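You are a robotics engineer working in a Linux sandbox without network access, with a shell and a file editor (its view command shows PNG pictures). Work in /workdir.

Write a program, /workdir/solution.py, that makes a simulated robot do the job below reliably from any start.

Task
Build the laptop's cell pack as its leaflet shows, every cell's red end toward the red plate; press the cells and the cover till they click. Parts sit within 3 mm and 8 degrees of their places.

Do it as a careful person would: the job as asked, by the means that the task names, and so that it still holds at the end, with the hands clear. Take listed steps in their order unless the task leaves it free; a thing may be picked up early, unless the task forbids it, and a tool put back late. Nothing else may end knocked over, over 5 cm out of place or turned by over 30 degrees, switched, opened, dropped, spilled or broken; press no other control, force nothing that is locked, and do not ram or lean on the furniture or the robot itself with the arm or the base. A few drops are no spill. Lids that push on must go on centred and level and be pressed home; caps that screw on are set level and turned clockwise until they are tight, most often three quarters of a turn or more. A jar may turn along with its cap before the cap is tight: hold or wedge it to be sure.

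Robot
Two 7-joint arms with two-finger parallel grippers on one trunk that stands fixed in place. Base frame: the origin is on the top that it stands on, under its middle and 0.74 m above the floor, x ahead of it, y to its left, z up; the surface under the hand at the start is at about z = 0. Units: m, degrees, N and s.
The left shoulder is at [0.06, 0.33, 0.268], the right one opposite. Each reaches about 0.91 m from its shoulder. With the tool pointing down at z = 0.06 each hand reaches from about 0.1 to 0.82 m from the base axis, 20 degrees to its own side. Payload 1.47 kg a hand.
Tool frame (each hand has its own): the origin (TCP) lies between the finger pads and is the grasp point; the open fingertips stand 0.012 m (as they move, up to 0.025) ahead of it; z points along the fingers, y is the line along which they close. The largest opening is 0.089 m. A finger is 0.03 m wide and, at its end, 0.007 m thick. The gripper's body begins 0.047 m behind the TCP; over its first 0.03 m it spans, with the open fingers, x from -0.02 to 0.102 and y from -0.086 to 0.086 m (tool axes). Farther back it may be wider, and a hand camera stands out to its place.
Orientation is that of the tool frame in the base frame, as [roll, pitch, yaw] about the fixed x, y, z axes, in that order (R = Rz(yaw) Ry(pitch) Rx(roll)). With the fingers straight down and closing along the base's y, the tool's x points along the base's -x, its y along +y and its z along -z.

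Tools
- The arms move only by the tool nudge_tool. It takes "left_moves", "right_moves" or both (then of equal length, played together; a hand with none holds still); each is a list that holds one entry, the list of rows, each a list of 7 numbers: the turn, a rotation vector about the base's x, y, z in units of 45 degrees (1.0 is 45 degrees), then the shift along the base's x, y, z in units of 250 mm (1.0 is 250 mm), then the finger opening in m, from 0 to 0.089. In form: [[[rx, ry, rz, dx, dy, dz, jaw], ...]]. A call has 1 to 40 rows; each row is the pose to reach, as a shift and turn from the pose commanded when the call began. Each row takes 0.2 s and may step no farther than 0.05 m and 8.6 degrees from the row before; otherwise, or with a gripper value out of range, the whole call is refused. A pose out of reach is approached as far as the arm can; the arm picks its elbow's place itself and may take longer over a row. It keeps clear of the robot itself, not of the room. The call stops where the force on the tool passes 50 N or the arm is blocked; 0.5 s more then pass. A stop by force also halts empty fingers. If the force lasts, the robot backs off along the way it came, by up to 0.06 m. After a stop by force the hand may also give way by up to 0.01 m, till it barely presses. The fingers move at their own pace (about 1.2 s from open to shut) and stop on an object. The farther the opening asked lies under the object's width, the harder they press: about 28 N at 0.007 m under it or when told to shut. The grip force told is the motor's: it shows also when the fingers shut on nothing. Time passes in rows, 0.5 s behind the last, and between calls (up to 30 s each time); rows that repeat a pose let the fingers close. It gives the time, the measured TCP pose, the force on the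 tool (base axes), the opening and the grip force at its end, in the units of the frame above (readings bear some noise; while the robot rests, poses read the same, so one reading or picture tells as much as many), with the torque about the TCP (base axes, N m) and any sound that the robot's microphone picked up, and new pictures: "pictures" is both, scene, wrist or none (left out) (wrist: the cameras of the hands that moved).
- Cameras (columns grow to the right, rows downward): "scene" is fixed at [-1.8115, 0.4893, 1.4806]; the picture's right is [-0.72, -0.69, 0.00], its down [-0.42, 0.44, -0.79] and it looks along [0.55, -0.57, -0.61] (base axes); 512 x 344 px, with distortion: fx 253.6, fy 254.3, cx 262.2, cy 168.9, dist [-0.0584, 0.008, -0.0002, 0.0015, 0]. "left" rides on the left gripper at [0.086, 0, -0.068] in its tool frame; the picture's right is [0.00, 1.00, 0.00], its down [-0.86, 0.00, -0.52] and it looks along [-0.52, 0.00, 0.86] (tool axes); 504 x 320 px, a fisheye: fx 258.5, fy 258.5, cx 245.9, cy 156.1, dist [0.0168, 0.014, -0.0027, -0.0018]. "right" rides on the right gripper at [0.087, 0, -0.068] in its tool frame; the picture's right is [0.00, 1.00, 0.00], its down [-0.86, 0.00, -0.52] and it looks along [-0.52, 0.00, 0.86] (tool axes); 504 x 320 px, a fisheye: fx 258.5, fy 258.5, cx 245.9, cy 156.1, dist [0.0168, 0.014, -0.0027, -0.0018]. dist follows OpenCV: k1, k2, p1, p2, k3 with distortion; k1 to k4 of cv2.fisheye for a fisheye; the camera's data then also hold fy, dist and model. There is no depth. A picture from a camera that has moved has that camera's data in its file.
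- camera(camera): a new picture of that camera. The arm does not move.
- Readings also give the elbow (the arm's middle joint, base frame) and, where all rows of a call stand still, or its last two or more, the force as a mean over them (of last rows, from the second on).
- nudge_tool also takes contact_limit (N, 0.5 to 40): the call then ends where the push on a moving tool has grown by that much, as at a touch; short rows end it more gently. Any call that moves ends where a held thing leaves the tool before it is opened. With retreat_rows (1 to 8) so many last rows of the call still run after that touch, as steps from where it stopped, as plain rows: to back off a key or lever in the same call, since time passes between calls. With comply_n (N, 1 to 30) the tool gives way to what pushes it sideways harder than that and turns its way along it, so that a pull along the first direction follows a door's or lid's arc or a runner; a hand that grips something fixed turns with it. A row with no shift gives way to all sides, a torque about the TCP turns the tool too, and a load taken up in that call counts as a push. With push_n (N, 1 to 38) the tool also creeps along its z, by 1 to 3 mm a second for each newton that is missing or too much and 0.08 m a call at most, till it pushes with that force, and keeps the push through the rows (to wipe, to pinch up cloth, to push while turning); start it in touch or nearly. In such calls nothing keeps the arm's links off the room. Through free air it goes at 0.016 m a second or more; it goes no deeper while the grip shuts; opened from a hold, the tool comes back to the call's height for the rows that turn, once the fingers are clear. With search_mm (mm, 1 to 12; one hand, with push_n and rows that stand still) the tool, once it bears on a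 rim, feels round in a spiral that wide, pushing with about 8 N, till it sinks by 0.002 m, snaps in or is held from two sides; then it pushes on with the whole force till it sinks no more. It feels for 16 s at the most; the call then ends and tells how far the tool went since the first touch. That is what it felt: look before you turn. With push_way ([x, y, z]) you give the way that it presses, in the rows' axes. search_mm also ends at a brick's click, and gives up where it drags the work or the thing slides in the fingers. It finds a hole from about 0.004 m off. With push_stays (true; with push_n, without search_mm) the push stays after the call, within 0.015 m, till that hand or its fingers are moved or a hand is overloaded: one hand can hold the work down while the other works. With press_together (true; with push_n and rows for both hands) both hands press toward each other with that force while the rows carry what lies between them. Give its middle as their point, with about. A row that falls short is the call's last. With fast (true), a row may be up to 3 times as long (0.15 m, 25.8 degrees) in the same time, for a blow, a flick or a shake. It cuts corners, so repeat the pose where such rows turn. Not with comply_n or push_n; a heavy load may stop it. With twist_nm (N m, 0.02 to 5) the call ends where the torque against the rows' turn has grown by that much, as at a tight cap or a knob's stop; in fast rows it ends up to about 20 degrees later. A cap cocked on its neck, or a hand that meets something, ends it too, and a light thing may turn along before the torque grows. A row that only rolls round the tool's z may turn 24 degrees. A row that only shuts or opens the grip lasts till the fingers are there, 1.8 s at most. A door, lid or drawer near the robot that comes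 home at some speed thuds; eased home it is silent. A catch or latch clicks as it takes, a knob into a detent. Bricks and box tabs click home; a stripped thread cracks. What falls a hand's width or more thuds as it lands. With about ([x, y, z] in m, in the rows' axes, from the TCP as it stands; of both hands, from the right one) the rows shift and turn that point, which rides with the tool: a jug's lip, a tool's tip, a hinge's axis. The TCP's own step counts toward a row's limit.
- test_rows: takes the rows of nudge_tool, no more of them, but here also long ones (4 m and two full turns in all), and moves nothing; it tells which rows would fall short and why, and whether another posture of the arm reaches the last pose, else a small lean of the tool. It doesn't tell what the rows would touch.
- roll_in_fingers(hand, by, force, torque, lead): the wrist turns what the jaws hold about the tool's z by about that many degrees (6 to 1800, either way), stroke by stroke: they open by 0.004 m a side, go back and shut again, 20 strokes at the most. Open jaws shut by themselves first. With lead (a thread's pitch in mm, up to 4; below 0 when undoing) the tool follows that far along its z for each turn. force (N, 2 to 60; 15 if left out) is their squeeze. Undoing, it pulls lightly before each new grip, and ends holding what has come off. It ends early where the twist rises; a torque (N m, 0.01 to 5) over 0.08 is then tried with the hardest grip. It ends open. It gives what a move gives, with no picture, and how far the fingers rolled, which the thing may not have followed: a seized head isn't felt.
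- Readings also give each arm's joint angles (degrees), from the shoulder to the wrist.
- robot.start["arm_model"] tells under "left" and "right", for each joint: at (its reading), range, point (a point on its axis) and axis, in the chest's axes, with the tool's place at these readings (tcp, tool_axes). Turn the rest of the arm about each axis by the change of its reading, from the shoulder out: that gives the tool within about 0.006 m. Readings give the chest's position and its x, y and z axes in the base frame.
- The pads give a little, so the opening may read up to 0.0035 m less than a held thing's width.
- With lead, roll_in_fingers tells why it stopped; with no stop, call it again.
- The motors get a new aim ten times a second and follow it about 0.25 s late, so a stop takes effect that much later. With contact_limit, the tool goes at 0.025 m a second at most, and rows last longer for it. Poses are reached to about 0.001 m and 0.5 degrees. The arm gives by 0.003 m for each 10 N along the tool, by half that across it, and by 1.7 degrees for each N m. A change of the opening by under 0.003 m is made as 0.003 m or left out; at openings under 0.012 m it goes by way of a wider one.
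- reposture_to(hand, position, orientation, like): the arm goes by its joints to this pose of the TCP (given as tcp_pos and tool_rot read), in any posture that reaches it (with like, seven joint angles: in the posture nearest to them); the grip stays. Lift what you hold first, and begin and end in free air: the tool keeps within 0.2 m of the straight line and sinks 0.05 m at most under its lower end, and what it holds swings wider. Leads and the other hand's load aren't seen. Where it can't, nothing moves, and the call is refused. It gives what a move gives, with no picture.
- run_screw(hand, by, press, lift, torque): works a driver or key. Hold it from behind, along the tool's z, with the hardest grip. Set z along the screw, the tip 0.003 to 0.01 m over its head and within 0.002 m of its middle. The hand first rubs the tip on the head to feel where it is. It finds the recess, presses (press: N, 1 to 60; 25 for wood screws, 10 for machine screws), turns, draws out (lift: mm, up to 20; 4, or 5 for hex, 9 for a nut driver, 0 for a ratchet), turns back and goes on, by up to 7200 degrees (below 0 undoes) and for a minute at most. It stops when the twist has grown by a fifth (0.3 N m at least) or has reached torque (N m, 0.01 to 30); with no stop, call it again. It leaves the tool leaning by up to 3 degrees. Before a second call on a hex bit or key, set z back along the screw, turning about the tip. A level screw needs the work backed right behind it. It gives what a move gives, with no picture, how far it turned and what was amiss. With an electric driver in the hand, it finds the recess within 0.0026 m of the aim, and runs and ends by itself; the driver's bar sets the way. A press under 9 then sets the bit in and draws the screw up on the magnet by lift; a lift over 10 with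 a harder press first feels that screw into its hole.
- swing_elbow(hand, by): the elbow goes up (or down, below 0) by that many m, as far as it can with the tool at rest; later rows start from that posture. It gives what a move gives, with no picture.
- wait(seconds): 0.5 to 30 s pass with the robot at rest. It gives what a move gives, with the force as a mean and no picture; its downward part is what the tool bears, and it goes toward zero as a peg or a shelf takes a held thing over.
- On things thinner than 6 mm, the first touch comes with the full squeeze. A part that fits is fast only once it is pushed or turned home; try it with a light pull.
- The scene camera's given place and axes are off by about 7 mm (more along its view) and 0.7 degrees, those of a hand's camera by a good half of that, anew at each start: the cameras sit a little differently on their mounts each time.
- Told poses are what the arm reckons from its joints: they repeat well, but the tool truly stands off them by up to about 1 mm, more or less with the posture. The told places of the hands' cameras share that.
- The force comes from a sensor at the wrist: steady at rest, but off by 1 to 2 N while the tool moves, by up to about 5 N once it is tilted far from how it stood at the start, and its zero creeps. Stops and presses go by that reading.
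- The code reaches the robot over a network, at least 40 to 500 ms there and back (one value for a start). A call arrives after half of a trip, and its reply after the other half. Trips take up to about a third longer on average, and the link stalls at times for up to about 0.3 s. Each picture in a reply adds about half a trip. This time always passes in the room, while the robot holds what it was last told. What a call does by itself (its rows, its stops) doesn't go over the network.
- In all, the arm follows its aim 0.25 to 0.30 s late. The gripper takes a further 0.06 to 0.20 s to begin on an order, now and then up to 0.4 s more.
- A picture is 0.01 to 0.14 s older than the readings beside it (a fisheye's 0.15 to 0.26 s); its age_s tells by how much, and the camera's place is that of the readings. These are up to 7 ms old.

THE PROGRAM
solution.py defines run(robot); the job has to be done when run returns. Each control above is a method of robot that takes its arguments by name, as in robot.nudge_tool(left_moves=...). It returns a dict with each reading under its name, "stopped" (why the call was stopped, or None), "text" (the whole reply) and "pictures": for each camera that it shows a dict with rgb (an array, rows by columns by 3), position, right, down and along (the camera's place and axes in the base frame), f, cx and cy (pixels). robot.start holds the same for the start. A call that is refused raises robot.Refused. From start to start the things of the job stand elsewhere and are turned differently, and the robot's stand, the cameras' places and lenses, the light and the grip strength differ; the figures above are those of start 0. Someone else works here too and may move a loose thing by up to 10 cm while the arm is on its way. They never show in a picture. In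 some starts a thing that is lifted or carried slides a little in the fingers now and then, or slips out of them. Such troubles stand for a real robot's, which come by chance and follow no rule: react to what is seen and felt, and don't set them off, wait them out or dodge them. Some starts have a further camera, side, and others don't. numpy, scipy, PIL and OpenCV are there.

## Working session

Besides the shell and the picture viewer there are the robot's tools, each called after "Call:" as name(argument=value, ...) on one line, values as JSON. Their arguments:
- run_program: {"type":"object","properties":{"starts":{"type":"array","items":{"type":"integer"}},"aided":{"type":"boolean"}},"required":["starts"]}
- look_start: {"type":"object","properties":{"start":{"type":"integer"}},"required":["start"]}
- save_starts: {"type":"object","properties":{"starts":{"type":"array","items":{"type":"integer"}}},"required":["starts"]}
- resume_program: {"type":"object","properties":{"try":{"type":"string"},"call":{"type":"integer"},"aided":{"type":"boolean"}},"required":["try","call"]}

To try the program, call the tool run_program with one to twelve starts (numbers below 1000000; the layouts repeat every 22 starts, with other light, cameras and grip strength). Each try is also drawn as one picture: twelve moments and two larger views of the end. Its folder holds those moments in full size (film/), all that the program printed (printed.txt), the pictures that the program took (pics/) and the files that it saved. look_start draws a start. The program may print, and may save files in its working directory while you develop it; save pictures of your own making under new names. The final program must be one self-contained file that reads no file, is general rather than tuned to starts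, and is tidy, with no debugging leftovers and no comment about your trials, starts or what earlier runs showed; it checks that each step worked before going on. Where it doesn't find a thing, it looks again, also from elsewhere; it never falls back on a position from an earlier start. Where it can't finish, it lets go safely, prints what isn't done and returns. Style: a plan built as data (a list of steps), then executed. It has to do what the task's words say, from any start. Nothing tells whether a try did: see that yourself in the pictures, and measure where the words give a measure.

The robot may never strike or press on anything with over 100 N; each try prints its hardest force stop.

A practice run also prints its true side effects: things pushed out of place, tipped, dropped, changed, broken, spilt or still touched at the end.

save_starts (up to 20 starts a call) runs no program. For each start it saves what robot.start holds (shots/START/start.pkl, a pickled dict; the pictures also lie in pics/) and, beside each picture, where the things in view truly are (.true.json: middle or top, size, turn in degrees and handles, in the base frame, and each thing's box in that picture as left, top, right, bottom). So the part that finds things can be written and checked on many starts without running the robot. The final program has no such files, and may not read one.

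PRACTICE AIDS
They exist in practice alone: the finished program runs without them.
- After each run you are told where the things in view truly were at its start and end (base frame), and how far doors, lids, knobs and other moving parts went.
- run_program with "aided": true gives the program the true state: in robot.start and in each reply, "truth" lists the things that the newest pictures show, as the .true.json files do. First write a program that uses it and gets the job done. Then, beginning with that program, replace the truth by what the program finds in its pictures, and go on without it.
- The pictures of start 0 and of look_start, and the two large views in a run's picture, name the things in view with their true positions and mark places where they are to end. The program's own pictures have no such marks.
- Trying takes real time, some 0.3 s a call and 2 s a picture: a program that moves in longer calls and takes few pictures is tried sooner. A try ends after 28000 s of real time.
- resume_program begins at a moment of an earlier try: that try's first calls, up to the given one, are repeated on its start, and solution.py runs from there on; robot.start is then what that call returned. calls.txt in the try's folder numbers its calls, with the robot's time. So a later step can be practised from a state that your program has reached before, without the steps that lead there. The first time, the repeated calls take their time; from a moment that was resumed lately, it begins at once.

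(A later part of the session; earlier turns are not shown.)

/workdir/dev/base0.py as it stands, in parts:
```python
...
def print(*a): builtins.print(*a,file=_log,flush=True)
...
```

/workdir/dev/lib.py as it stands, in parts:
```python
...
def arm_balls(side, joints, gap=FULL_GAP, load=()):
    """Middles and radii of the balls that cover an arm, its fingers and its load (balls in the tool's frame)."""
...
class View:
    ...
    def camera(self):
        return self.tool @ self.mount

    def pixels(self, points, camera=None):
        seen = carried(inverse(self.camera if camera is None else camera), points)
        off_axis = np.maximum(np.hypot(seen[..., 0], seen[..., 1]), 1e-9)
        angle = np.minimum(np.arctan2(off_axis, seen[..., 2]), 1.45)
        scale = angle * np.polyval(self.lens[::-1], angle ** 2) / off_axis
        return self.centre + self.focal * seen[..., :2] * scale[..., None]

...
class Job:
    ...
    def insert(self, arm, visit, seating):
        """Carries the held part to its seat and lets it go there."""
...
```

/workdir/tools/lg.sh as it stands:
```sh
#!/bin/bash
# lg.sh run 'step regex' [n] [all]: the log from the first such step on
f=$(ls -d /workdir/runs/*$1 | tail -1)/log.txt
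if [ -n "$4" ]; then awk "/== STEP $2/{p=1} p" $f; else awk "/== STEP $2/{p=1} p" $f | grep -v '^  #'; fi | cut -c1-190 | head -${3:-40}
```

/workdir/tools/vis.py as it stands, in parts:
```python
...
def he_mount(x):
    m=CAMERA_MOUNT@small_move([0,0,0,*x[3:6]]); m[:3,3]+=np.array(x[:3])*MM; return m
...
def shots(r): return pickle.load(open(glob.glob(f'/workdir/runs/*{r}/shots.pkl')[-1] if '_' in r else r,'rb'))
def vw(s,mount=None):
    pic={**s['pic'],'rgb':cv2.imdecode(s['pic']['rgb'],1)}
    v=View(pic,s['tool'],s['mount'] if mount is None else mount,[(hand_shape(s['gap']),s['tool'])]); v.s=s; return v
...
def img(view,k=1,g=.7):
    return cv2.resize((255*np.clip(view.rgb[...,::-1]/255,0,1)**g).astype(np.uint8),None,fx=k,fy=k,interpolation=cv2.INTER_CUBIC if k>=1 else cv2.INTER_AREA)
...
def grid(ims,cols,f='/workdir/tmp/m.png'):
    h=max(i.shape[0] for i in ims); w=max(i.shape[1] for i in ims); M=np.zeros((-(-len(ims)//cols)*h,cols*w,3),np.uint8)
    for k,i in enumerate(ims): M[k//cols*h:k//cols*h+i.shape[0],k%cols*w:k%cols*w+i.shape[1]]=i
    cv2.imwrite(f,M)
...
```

```bash
cd /workdir && cat > tools/r2.py <<'EOF'
import sys; sys.path.insert(0,'/workdir/tools')
from vis import *
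import re
J={}
for line in open(glob.glob(f'/workdir/runs/*{sys.argv[1]}/log.txt')[-1]):
    m=re.match(r'  #(\d+) t\d+ rep (.) J\[(.*?)\] off (\d+)',line)
    if not m: continue
    h=m[2]; q=np.radians(list(map(float,m[3].split()))); side={'l':'left','r':'right'}[h]
    mid,rad=arm_balls(side,np.linspace(J.get(h,q),q,10),.036); J[h]=q
    y=(mid[...,1]+rad); x=mid[...,0]+rad
    if y.max()>float(sys.argv[2]) or int(m[4])>12: print(line.strip()[:100],'ymax %.3f b%d xmax %.3f'%(y.max(),y.max(0).argmax(),x.max()))
EOF
python3 tools/r2.py 022_start17 .55; grep -c . runs/022_start17/log.txt; grep '!!' runs/022_start17/log.txt | sort | uniq -c | cut -c1-200
cat > tools/r3.py <<'EOF'
import sys; sys.path.insert(0,'/workdir/tools')
from vis import *
S=shots('020_start17'); ims=[]
cal={'left':[-1.1,.25,.8,-.5,-.12,-.3],'right':[-2.6,.3,-2.8,.45,-.66,-.15]}
C=[]
for i,s in enumerate(S):
    v=vw(s,he_mount([0]*6)); p=v.pixels(np.array([[0,0,0.],[0,0,.2]]))
    if ((p>30)&(p<v.size-30)).all(): C.append((i,v))
print([(i,v.camera[:3,3].round(2)) for i,v in C])
for i,v in C[:: max(1,len(C)//4)][:4]:
    im=img(v,1.25,.6)
    for z,r in ((0,.045),(.1,.035),(.2,.035),(.3,.035)):
        a=np.linspace(0,6.28,24); P=np.stack([r*np.cos(a),r*np.sin(a),z+0*a],1)
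        for p in v.pixels(P): cv2.circle(im,tuple(map(int,p*1.25)),1,(0,255,255),-1)
    ims.append(im)
grid(ims,2)
EOF
python3 tools/r3.py
```

```text
307
      1 !! STOP 110 stopped in row 12 (left hand): the arm was blocked (forearm on something outside); the commanded pose is now the measured one
      1 !! STOP 116 stopped in row 12 (left hand): the arm was blocked (forearm on something outside); the commanded pose is now the measured one
      1 !! STOP 122 stopped in row 12 (left hand): the arm was blocked (forearm on something outside); the commanded pose is now the measured one
      1 !! STOP 128 stopped in row 12 (left hand): the arm was blocked (forearm on something outside); the commanded pose is now the measured one
      1 !! STOP 134 stopped in row 12 (left hand): the arm was blocked (forearm on something outside); the commanded pose is now the measured one
      1 !! STOP 140 stopped in row 12 (left hand): the arm was blocked (forearm on something outside); the commanded pose is now the measured one
      1 !! STOP 146 stopped in row 12 (left hand): the arm was blocked (forearm on something outside); the commanded pose is now the measured one
      1 !! STOP 160 stopped in row 13 (left hand): the arm was blocked; the commanded pose is now the measured one
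      1 !! STOP 168 stopped in row 14 (left hand): the arm was blocked (upper arm on something outside); the commanded pose is now the measured one
      1 !! STOP 174 stopped in row 14 (left hand): the arm was blocked (upper arm on something outside); the commanded pose is now the measured one
      1 !! STOP 180 stopped in row 14 (left hand): the arm was blocked (upper arm on something outside); the commanded pose is now the measured one
      1 !! STOP 186 stopped in row 14 (left hand): the arm was blocked (upper arm on something outside); the commanded pose is now the measured one
      1 !! STOP 192 stopped in row 13 (left hand): the arm was blocked; the commanded pose is now the measured one
[(3, array([0.39, 0.3 , 0.41])), (5, array([ 0.39, -0.25,  0.41]))]
```

View /workdir/tmp/m.png

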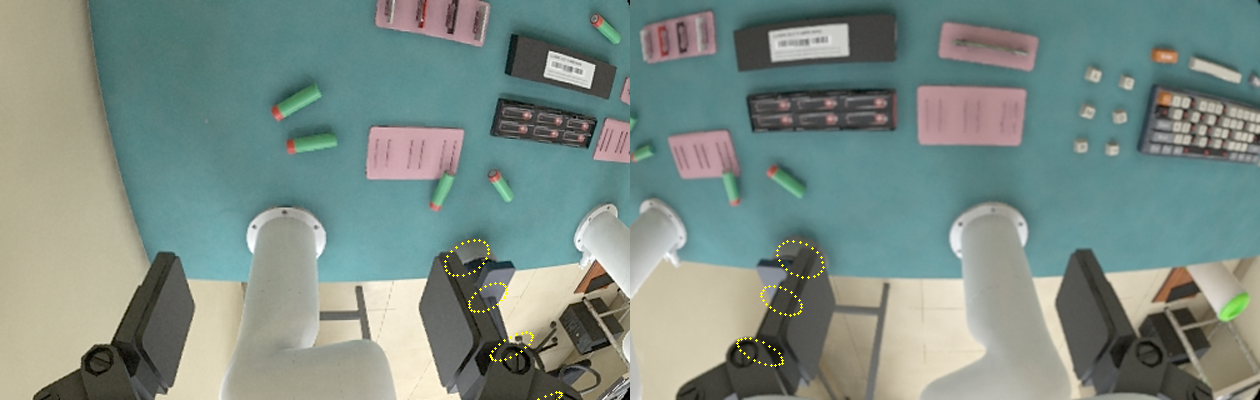

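```bash
cd /workdir && tools/lg.sh 021_start7 'cell 3' 8 all | cut -c1-150; grep ' rep [lr]' runs/021_start7/log.txt | tail -8 | cut -c1-110;  tools/lg.sh 021_start0 'cell 2' 6 all | cut -c1-150; echo; tools/lg.sh 021_start4 'cell 1' 60 all | grep -v 'track\|hold' | cut -c1-130 | tail -28 | head -16; echo; tools/lg.sh 021_start8 cover 400 | cut -c1-140; grep -h 'room' runs/021_start{0,7}/log.txt; python3 - <<'EOF'
import sys; sys.path.insert(0,'/workdir/tools')
from vis import *
for q in ([51,-46,-21,181,-22,45,-122],[112,-53,-48,179,-47,54,-105],[118,-60,-58,179,-57,62,-9]):
    m,r=arm_balls('left',np.radians(q)); print((m[:,1]+r).max())
EOF
```

```text
== STEP cell 3 cpu 36
 take cell (412.0 -378.6 8.8|-31.1) right grasp (0.0 0.0 20.5|180.0) lean -0 0 open 36 cost 0.0 0.9 ['0.6']
!! TROUBLE in travel : the left arm finds no free way
== STEP cell 3 cpu 40
 take cell (412.0 -378.6 8.8|-31.1) right grasp (0.0 0.0 20.5|180.0) lean -0 0 open 36 cost 0.0 1.0 ['0.5']
!! TROUBLE in travel : the left arm finds no free way
== STEP cell 3 cpu 44
 take cell (412.0 -378.6 8.8|-31.1) right grasp (0.0 0.0 20.5|180.0) lean -0 0 open 36 cost 0.0 1.1 ['0.5']
  #155 t313 rep r J[ 41 -10   5 150   1  41 -73] off 0 -> [311.9 -77.  109.5] g2.3 F[ 0.2 -0.3  0.2]  
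  #163 t330 rep r J[  24  -30  -18  137  -15   68 -110] off 0 -> [ 412.2 -335.2  271.9] g12.8 F[-0.1 -0.3  0.4
  #164 t331 rep r J[   7  -50  -42  125  -31   95 -146] off 0 -> [ 219.4 -606.4  339.6] g12.8 F[ 0.5 -0.4  0. 
  #165 t334 rep l J[ 34 -13  24 111   0  85  88] off 0 -> [269.4  -8.8 331.3] g12.8 F[ 0.7  0.1 -0.5]  
  #166 t336 rep l J[ 44  19  36 118 -12  52  18] off 2 -> [ 160.5 -138.    98.4] g12.8 F[0.5 0.  0. ]  
  #175 t350 rep l J[ 40  23  22 108 -11  51   6] off 1 -> [ 331.2 -144.2  116.3] g18.4 F[ 0.5  0.1 -0.7]  
  #194 t386 rep l J[ 20  -3  -6 145  10  36 101] off 5 -> [439.5 221.5  96.6] g0.0 F[ 0.9 -0.3  0. ]  
  #203 t401 rep l J[ 32  11  28 124  -7  45   2] off 3 -> [301.8 -82.4 115.8] g18.4 F[ 0.5  0.2 -0.6]  
== STEP cell 2 cpu 33
 take cell (535.0 339.2 9.2|-124.6) left grasp (0.0 0.0 20.5|180.0) lean -0 0 open 36 cost 0.0 0.7 ['0.5']
!! TROUBLE in travel : the right arm finds no free way
== STEP cell 2 cpu 37
 take cell (535.0 339.2 9.2|-124.6) left grasp (0.0 0.0 20.5|-0.0) lean -0 0 open 36 cost 0.0 0.8 ['0.5']
!! TROUBLE in travel : the right arm finds no free way

#161 reposture_to REFUSED it found no way there; nothing moved [ 39.  21.  51. 122. -19.  45. -68.]
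  #162 t321 nud r d[-13.76   2.26   0.  ] r3.6 n1 -> [ 79.3 157.1  99.2] g36.0 F[-0.4  0.4  0.1]  
!! TROUBLE in move : the right hand did not get to its pose: None
#163 reposture_to REFUSED it found no way there; nothing moved [ 39.  21.  51. 122. -19.  45. -68.]
  #164 t322 nud r d[-13.36   2.06   0.  ] r3.1 n1 -> [ 79.2 157.1  99.2] g36.0 F[-0.4  0.4  0.2]  
!! TROUBLE in move : the right hand did not get to its pose: None
!! TROUBLE in travel : the right arm does not get to its posture
== STEP cell 1 cpu 30
 take cell (64.1 160.1 9.2|169.9) right grasp (0.0 0.0 20.5|-0.0) lean -0 0 open 36 cost 1.0 0.3 ['1.1']
  #165 t325 rep r J[ 42  19  53 126 -22  49 -66] off 0 -> [ 32.7 118.8  86.4] g36.0 F[-0.4  0.7  0.1]  
#166 reposture_to REFUSED it found no way there; nothing moved [ 33.  25.  58. 122. -25.  47. -64.]
  #167 t326 nud r d[32.95 41.41 13.24] r9.1 n3 -> [ 56.1 148.5  96.1] g36.0 F[-0.5  0.7  0.2]  
!! TROUBLE in move : the right hand did not get to its pose: None
#168 reposture_to REFUSED it found no way there; nothing moved [ 33.  25.  58. 122. -25.  47. -64.]
  #169 t328 nud r d[ 8.44 10.66  2.83] r2.2 n1 -> [ 56.1 148.6  96.2] g36.0 F[-0.4  0.4  0.3]  
!! TROUBLE in move : the right hand did not get to its pose: None

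== STEP cover cpu 50
 take cover (351.0 323.9 10.0|-88.0) left grasp (0.0 0.0 18.0|180.0) lean -0 0 open 76 cost 0.0 0.6 ['2.5']
   track cover True (355.1 323.4 10.0|-88.0) p-0.0 ERR[6.6 -0.1 0.0|-0.0] tilt0 0.74/194
   track cover True (355.2 323.6 10.0|-88.0) p-0.0 ERR[6.4 -0.1 0.0|0.0] tilt0 0.75/388
 insert
   track shell True (269.4 317.9 0.0|-85.7) p-0.0 ERR[-0.8 0.5 0.0|0.3] tilt0 0.86/552
   hold cover [0.2 -0.1 -1.1|p-0.4 y-0.1] 0.77/194 book ERR[6.2 0.4 -0.8|0.6] tilt0
   hold cover [0.1 -0.1 -0.3|p0.1 y-0.1] 0.76/194 book ERR[6.4 -0.2 -1.4|0.5] tilt1
!! TROUBLE in insert : the cover does not go in
== STEP cover cpu 51
 insert
   track shell True (269.5 317.8 0.0|-85.7) p-0.0 ERR[-0.8 0.6 0.0|0.3] tilt0 0.86/552
   hold cover [-6.1 -0.1 -0.5|p0.2 y-0.1] 1.00/194 book ERR[0.5 0.6 -1.5|0.1] tilt0
   hold cover [-0.0 -0.1 0.0|p0.0 y-0.1] 1.00/194 book ERR[0.3 -0.4 -1.7|0.2] tilt0
!! TROUBLE in insert : the cover does not go in
== STEP cover cpu 52
 insert
   track shell True (269.4 317.5 0.0|-85.7) p-0.0 ERR[-0.5 0.4 0.0|0.3] tilt0 0.88/449
   hold cover [0.0 -0.1 -0.0|p-0.0 y-0.0] 1.00/194 book ERR[0.2 -0.2 -1.7|0.3] tilt0
   hold cover [-0.0 -0.1 0.0|p0.0 y-0.0] 1.00/194 book ERR[0.6 0.4 -1.5|0.3] tilt0
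   seated [-0.5 -0.5 -1.0|p0.1 y0.0] 1.00/194 ERR[0.5 0.3 -0.5|0.3] tilt0
 press
cpu 52
   room [0.79 0.68] ['(519.0 -615.0 0.0|-90.0)', '(546.0 24.0 0.0|-86.0)']
   room [0.78 0.58] ['(519.0 -75.0 0.0|-98.0)', '(495.0 -702.0 0.0|-90.0)']
0.6005213366449025
0.5888033499692593
0.594158255374345
```

```bash
cd /workdir && ls -la . src tools dev runs | head -120 && wc -l src/*.py && cat tools/build.sh tools/ed.py tools/lg.sh
```

```text
.:
total 128
drwxr-xr-x 10 agent agent  4096 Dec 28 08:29 .
drwxr-xr-x 22 root  root   4096 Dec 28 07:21 ..
-rw-r--r--  1 agent agent    39 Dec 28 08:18 .gitignore
drwxr-xr-x  2 agent agent  4096 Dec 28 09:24 dev
drwxr-xr-x  2 agent agent  4096 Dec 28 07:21 pics
drwxr-xr-x 44 agent agent  4096 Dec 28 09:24 runs
drwxr-xr-x 26 agent agent  4096 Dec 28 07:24 shots
-rw-r--r--  1 agent agent 82593 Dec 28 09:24 solution.py
drwxr-xr-x  2 agent agent  4096 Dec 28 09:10 src
drwxr-xr-x  3 agent agent  4096 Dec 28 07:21 start0
drwxr-xr-x  2 agent agent  4096 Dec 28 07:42 tmp
drwxr-xr-x  2 agent agent  4096 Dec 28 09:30 tools

dev:
total 152
drwxr-xr-x  2 agent agent  4096 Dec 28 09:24 .
drwxr-xr-x 10 agent agent  4096 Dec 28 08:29 ..
-rw-r--r--  1 agent agent  1982 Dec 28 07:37 base0.py
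-rw-r--r--  1 agent agent  1029 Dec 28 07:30 base1.py
-rw-r--r--  1 agent agent  1475 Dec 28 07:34 cam0.py
-rw-r--r--  1 agent agent   788 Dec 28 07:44 exp1.py
-rw-r--r--  1 agent agent  1772 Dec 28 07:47 exp2.py
-rw-r--r--  1 agent agent   679 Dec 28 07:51 exp3.py
-rw-r--r--  1 agent agent  1217 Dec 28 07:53 exp4.py
-rw-r--r--  1 agent agent  1288 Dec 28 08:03 exp5.py
-rw-r--r--  1 agent agent   900 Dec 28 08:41 exp6.py
-rw-r--r--  1 agent agent   296 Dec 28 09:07 exp7.py
-rw-r--r--  1 agent agent  1188 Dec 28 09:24 exp8.py
-rw-r--r--  1 agent agent   992 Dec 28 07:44 exp_common.py
-rw-r--r--  1 agent agent  6207 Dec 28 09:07 hook.py
-rw-r--r--  1 agent agent  3218 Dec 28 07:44 kin0.py
-rw-r--r--  1 agent agent 75198 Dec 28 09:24 lib.py
-rw-r--r--  1 agent agent    19 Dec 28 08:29 main.py
-rw-r--r--  1 agent agent  1075 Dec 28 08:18 survey0.py

runs:
total 176
drwxr-xr-x 44 agent agent 4096 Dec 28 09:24 .
drwxr-xr-x 10 agent agent 4096 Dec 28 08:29 ..
drwxr-xr-x  3 agent agent 4096 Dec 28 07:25 003_start1
drwxr-xr-x  4 agent agent 4096 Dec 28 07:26 004_start0
drwxr-xr-x  4 agent agent 4096 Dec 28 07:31 005_start2
drwxr-xr-x  4 agent agent 4096 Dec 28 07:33 006_start11
drwxr-xr-x  4 agent agent 4096 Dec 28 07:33 006_start17
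drwxr-xr-x  4 agent agent 4096 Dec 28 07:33 006_start19
drwxr-xr-x  4 agent agent 4096 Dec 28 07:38 007_start19
drwxr-xr-x  4 agent agent 4096 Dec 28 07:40 008_start18
drwxr-xr-x  4 agent agent 4096 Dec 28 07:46 009_start17
drwxr-xr-x  4 agent agent 4096 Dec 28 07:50 010_start17
drwxr-xr-x  4 agent agent 4096 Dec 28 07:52 011_start17
drwxr-xr-x  4 agent agent 4096 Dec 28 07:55 012_start17
drwxr-xr-x  4 agent agent 4096 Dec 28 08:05 013_start17
drwxr-xr-x  4 agent agent 4096 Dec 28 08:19 014_start0
drwxr-xr-x  4 agent agent 4096 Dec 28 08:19 014_start4
drwxr-xr-x  4 agent agent 4096 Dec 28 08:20 015_start10
drwxr-xr-x  4 agent agent 4096 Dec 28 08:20 015_start12
drwxr-xr-x  4 agent agent 4096 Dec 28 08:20 015_start14
drwxr-xr-x  4 agent agent 4096 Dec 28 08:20 015_start16
drwxr-xr-x  4 agent agent 4096 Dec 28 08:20 015_start19
drwxr-xr-x  4 agent agent 4096 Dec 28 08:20 015_start2
drwxr-xr-x  4 agent agent 4096 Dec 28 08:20 015_start20
drwxr-xr-x  4 agent agent 4096 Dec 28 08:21 015_start6
drwxr-xr-x  4 agent agent 4096 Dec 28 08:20 015_start7
drwxr-xr-x  4 agent agent 4096 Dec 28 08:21 015_start9
drwxr-xr-x  4 agent agent 4096 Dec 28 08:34 016_start17
drwxr-xr-x  4 agent agent 4096 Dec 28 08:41 017_start17
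drwxr-xr-x  3 agent agent 4096 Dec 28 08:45 018_start17
drwxr-xr-x  4 agent agent 4096 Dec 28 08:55 019_start0
drwxr-xr-x  4 agent agent 4096 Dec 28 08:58 019_start17
drwxr-xr-x  4 agent agent 4096 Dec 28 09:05 019_start2
drwxr-xr-x  4 agent agent 4096 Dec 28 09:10 020_start17
drwxr-xr-x  4 agent agent 4096 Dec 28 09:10 020_start2
drwxr-xr-x  4 agent agent 4096 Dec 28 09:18 021_start0
drwxr-xr-x  4 agent agent 4096 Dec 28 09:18 021_start10
drwxr-xr-x  4 agent agent 4096 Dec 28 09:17 021_start2
drwxr-xr-x  4 agent agent 4096 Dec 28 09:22 021_start3
drwxr-xr-x  4 agent agent 4096 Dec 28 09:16 021_start4
drwxr-xr-x  4 agent agent 4096 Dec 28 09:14 021_start5
drwxr-xr-x  4 agent agent 4096 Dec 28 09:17 021_start7
drwxr-xr-x  4 agent agent 4096 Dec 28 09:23 021_start8
drwxr-xr-x  4 agent agent 4096 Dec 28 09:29 022_start17

src:
total 96
drwxr-xr-x  2 agent agent  4096 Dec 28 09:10 .
drwxr-xr-x 10 agent agent  4096 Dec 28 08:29 ..
-rw-r--r--  1 agent agent  2619 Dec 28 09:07 a_geometry.py
-rw-r--r--  1 agent agent  6508 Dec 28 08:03 b_arms.py
-rw-r--r--  1 agent agent 13128 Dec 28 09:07 d_vision.py
-rw-r--r--  1 agent agent  6930 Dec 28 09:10 e_shapes.py
-rw-r--r--  1 agent agent  2707 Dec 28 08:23 f_finding.py
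-rw-r--r--  1 agent agent 14360 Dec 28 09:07 g_motion.py
-rw-r--r--  1 agent agent 13199 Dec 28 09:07 h_bench.py
-rw-r--r--  1 agent agent 15747 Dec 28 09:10 i_job.py

tools:
total 164
drwxr-xr-x  2 agent agent 4096 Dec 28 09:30 .
drwxr-xr-x 10 agent agent 4096 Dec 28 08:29 ..
-rw-r--r--  1 agent agent  627 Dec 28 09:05 b0.py
-rw-r--r--  1 agent agent  687 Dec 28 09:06 b1.py
-rwxr-xr-x  1 agent agent  250 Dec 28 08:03 build.sh
-rw-r--r--  1 agent agent  393 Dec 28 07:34 c0.py
-rw-r--r--  1 agent agent 2582 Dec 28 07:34 c1.py
-rw-r--r--  1 agent agent 1485 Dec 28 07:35 c2.py
-rw-r--r--  1 agent agent 1263 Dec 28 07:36 c3.py
-rw-r--r--  1 agent agent  553 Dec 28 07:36 c4.py
-rw-r--r--  1 agent agent 1556 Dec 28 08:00 col0.py
-rw-r--r--  1 agent agent  599 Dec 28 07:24 dump.py
-rw-r--r--  1 agent agent  301 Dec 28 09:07 ed.py
-rw-r--r--  1 agent agent  356 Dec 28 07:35 f0.py
-rw-r--r--  1 agent agent 1831 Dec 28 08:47 feas.py
-rw-r--r--  1 agent agent  753 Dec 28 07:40 g0.py
-rw-r--r--  1 agent agent 1174 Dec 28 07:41 g1.py
-rw-r--r--  1 agent agent 1222 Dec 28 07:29 k0.py
-rw-r--r--  1 agent agent  377 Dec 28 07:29 k1.py
-rw-r--r--  1 agent agent  790 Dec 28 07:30 k2.py
-rw-r--r--  1 agent agent 1000 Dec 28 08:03 k3.py
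   98 src/a_geometry.py
  132 src/b_arms.py
  257 src/d_vision.py
  130 src/e_shapes.py
   49 src/f_finding.py
  308 src/g_motion.py
  276 src/h_bench.py
  353 src/i_job.py
 1603 total
#!/bin/bash
# build.sh [dev]: joins src/*.py into lib.py (for tools) and solution.py
cd /workdir
cat src/*.py > dev/lib.py
if [ "$1" = dev ]; then cat dev/lib.py dev/hook.py $2 > solution.py; elif [ "$1" = final ]; then cp dev/lib.py solution.py; fi
def sub(p,*pairs):
    s=open(p).read()
    for a,b in zip(pairs[::2],pairs[1::2]):
        assert s.count(a)==1,(p,a,s.count(a)); s=s.replace(a,b)
    open(p,'w').write(s)
def between(p,a,b,new):
    s=open(p).read(); i=s.index(a); j=s.index(b,i) if b else len(s); open(p,'w').write(s[:i]+new+s[j:])
#!/bin/bash
# lg.sh run 'step regex' [n] [all]: the log from the first such step on
f=$(ls -d /workdir/runs/*$1 | tail -1)/log.txt
if [ -n "$4" ]; then awk "/== STEP $2/{p=1} p" $f; else awk "/== STEP $2/{p=1} p" $f | grep -v '^  #'; fi | cut -c1-190 | head -${3:-40}
```

```bash
cd /workdir && cat src/a_geometry.py src/b_arms.py
```

```text
"""Builds the laptop's cell pack: contact plates, guard board, six cells, cover.

Poses are 4 x 4 matrices in the base frame; lengths are in m, angles in degrees, joint angles in radians.
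"""
from copy import copy
from dataclasses import dataclass, field
from functools import cached_property
from itertools import product

import cv2
import numpy as np
from scipy.sparse.csgraph import dijkstra
from scipy.spatial import ConvexHull
from scipy.spatial.transform import Rotation

MM = 1e-3


class Trouble(Exception):
    """A step did not go as it should; it may be tried again."""


# ---------------------------------------------------------------- geometry

def pose(x=0.0, y=0.0, z=0.0, yaw=0.0, pitch=0.0, roll=0.0):
    matrix = np.eye(4)
    matrix[:3, :3] = turn_z(np.radians(yaw)) @ turn_y(np.radians(pitch)) @ turn_x(np.radians(roll))
    matrix[:3, 3] = x, y, z
    return matrix


def turn_about(axis, angle):
    """Rotation matrices about the x, y or z axis (0, 1, 2) for any array of angles in radians."""
    i, j = (axis + 1) % 3, (axis + 2) % 3
    matrix = np.zeros(np.shape(angle) + (3, 3))
    matrix[..., axis, axis] = 1.0
    matrix[..., i, i] = matrix[..., j, j] = np.cos(angle)
    matrix[..., j, i] = np.sin(angle)
    matrix[..., i, j] = -matrix[..., j, i]
    return matrix


def turn_x(angle):
    return turn_about(0, angle)


def turn_y(angle):
    return turn_about(1, angle)


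def turn_z(angle):
    return turn_about(2, angle)


def small_move(step):
    """The pose for three shifts in mm and a rotation vector in degrees."""
    matrix = np.eye(4)
    matrix[:3, :3] = cv2.Rodrigues(np.radians(np.asarray(step[3:], float)))[0]
    matrix[:3, 3] = np.asarray(step[:3]) * MM
    return matrix


def inverse(matrix):
    return np.linalg.inv(matrix)


def carried(matrix, points):
    return points @ matrix[:3, :3].T + matrix[:3, 3]


def raised(matrix, height):
    return pose(z=height) @ matrix


def heading(matrix):
    return np.degrees(np.arctan2(matrix[1, 0], matrix[0, 0]))


def difference(start, end):
    """The shift and the rotation vector (radians), in base axes, that lead from one pose to another."""
    return end[:3, 3] - start[:3, 3], Rotation.from_matrix(end[:3, :3] @ start[:3, :3].T).as_rotvec()


def distance(first, second):
    return np.linalg.norm(first[:3, 3] - second[:3, 3])


def unit(vectors):
    return vectors / np.maximum(np.linalg.norm(vectors, axis=-1, keepdims=True), 1e-12)


def box(xs, ys, zs):
    """The corners of a box whose bounds are given in mm."""
    return np.array(list(product(xs, ys, zs)), float) * MM


DOWN = pose(pitch=180)


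# ---------------------------------------------------------------- the arms' model

SIDES = {'left': 1.0, 'right': -1.0}
UPPER_ARM = np.array([0.0525, 0.0, 0.293])
FOREARM = np.array([-0.0775, 0.0, 0.3425])
HAND = np.array([-0.076, 0.0, 0.2468])
FLANGE = np.diag([-1.0, -1.0, 1.0])
LIMITS = np.radians([[-175, 175], [-116, 118], [-175, 175], [-3, 181], [-175, 175], [-95, 178], [-175, 175]])
FULL_GAP = 0.089

# Balls that cover the right arm, mirrored for the left: link (0 to 4, 5 is the tool), middle, radius.
ARM_BALLS = np.array([
    (0, 0, 0.075, 0, 0.06), (0, 0, 0.075, 0.06, 0.055), (0, 0, 0.035, 0.12, 0.058), (0, 0, 0, 0.17, 0.05),
    (1, 0, 0, 0.22, 0.05), (1, 0.02, -0.005, 0.27, 0.055), (1, 0.0525, 0, 0.3, 0.056),
    (2, 0, -0.075, -0.005, 0.06), (2, -0.045, -0.07, 0.045, 0.058), (2, -0.07, -0.035, 0.1, 0.055),
    (2, -0.0775, 0, 0.15, 0.046), (2, -0.0775, 0, 0.2, 0.044),
    (3, 0, -0.02, -0.095, 0.048), (3, 0, -0.05, -0.05, 0.04), (3, 0, -0.055, 0, 0.044),
    (4, 0, 0, 0, 0.052), (4, -0.04, 0, 0, 0.05), (4, -0.076, 0, -0.015, 0.046), (4, -0.076, 0, 0.045, 0.044),
    (5, 0, 0, -0.145, 0.042), (5, 0, 0.015, -0.11, 0.038), (5, 0, -0.015, -0.11, 0.038),
    (5, 0, 0.018, -0.075, 0.035), (5, 0, -0.018, -0.075, 0.035),
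    (5, 0.088, 0, -0.082, 0.028), (5, 0.058, 0, -0.115, 0.026), (5, -0.04, 0, -0.1, 0.024)])
FIRST_FOREARM_BALL, FIRST_WRIST_BALL, FIRST_HAND_BALL = 7, 12, 19


def shoulder(side):
    return np.array([0.06, 0.33 * SIDES[side], 0.268])


def joint_signs(side):
    return np.where(np.arange(7) % 2, 1.0, -SIDES[side])


def fingertip(gap):
    """How far the fingertips stand ahead of the TCP."""
    return np.interp(gap, [0.02, 0.04, 0.06, 0.075, FULL_GAP], [0.0245, 0.0236, 0.0205, 0.0175, 0.0135])


def links(side, joints):
    """Origins and axes of the five outer links and of the tool, for any array of postures."""
    q = np.moveaxis(joints * joint_signs(side), -1, 0)
    axes = [turn_z(q[0]) @ turn_y(q[1])]
    for k in range(2, 7):
        axes.append(axes[-1] @ (turn_y(q[k]) if k % 2 else turn_z(q[k])))
    axes[5] = axes[5] @ FLANGE
    elbow = shoulder(side) + axes[1] @ UPPER_ARM
    wrist = elbow + axes[2] @ FOREARM
    root = np.broadcast_to(shoulder(side), elbow.shape)
    return np.stack([root, root, elbow, wrist, wrist, wrist + axes[4] @ HAND], -2), np.stack(axes, -3)


def tool_pose(side, joints):
    origins, axes = links(side, joints)
    matrix = np.eye(4)
    matrix[:3, :3], matrix[:3, 3] = axes[5], origins[5]
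    return matrix


def jacobian(side, joints):
    """The tool's motion for each joint's; its turns are weighted as at a lever of 0.25 m."""
    origins, axes = links(side, joints)
    upright = np.broadcast_to([0.0, 0.0, 1.0], origins[..., 0, :].shape)
    turns = np.stack([upright] + [axes[..., k, :, 1 + k % 2] for k in range(6)], -2) * joint_signs(side)[:, None]
    levers = origins[..., 5:, :] - origins[..., [0, 0, 1, 2, 3, 4, 5], :]
    return np.swapaxes(np.concatenate([np.cross(turns, levers), 0.25 * turns], -1), -1, -2)


def postures(side, tool):
    """All postures that put the tool at this pose, in small steps of the last joint."""
    q7 = np.radians(np.arange(-174.0, 174.1, 2.0))
    wrist_axes = tool[:3, :3] @ FLANGE @ turn_z(-q7)
    reach = tool[:3, 3] - wrist_axes @ HAND - shoulder(side)
    upper, fore = np.linalg.norm(UPPER_ARM), np.linalg.norm(FOREARM)
    found = []
    with np.errstate(invalid='ignore', divide='ignore'):
        bend = np.arccos(((reach ** 2).sum(1) - upper ** 2 - fore ** 2) / (2 * upper * fore))
        q4 = np.arctan2(UPPER_ARM[0], UPPER_ARM[2]) - np.arctan2(FOREARM[0], FOREARM[2]) + bend
        in_forearm = turn_y(-q4) @ UPPER_ARM + FOREARM
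        in_wrist = np.einsum('nij,ni->nj', wrist_axes, reach)
        spread = np.arccos(in_forearm[:, 2] / np.hypot(in_wrist[:, 0], in_wrist[:, 2]))
        for wrist_way, lean in product((1, -1), (1, -1)):
            q6 = (np.arctan2(-in_wrist[:, 0], in_wrist[:, 2]) + wrist_way * spread + np.pi) % (2 * np.pi) - np.pi
            between = np.einsum('nij,nj->ni', turn_y(q6), in_wrist) / in_forearm[:, :1]
            q5 = np.arctan2(-between[:, 1], between[:, 0])
            axes = wrist_axes @ turn_y(-q6) @ turn_z(-q5) @ turn_y(-q4)
            q1 = np.arctan2(lean * axes[:, 1, 2], lean * axes[:, 0, 2])
            q3 = np.arctan2(lean * axes[:, 2, 1], -lean * axes[:, 2, 0])
            found.append(np.stack([q1, lean * np.arccos(axes[:, 2, 2]), q3, q4, q5, q6, q7], 1))
        joints = np.vstack(found) * joint_signs(side)
        return joints[limit_margin(joints) > 0]


def limit_margin(joints):
    return np.degrees(np.minimum(joints - LIMITS[:, 0], LIMITS[:, 1] - joints).min(-1))


def follow(side, joints, shift):
    """The postures that these pass through when the tool is shifted in a straight line with the least motion."""
    count = int(np.ceil(np.linalg.norm(shift) / 0.015)) or 1
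    step = np.r_[shift, 0, 0, 0] / count
    way = [joints]
    for _ in range(count):
        halfway = way[-1] + 0.5 * np.linalg.pinv(jacobian(side, way[-1])) @ step
        way.append(way[-1] + np.linalg.pinv(jacobian(side, halfway)) @ step)
    return np.stack(way, -2)


def arm_balls(side, joints, gap=FULL_GAP, load=()):
    """Middles and radii of the balls that cover an arm, its fingers and its load (balls in the tool's frame)."""
    tip, knuckle = fingertip(gap), 0.033 + 0.39 * gap
    extra = [ball for way in (1, -1) for ball in ((0, way * knuckle, tip - 0.072, 0.022),
                                                  (0, way * (gap / 2 + 0.008), tip - 0.042, 0.018),
                                                  (0, way * gap / 2, tip - 0.016, 0.016))]
    table = np.vstack([ARM_BALLS, np.insert(np.array(extra + list(load)), 0, 5, axis=1)])
    link = table[:, 0].astype(int)
    table[link < 5, 2] *= -SIDES[side]
    origins, axes = links(side, joints)
    return origins[..., link, :] + np.einsum('...bij,bj->...bi', axes[..., link, :, :], table[:, 1:4]), table[:, 4]


def ball_gaps(first, first_radii, second, second_radii):
    """For each of the first balls, the gap to the nearest of the second."""
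    apart = np.linalg.norm(first[..., :, None, :] - second[..., None, :, :], axis=-1)
    return (apart - second_radii).min(-1) - first_radii


def post_gaps(middles, radii, post):
    x, y, top, radius = post
    return np.sqrt((middles[..., 0] - x) ** 2 + (middles[..., 1] - y) ** 2
                   + np.maximum(middles[..., 2] - top, 0) ** 2) - radius - radii
```

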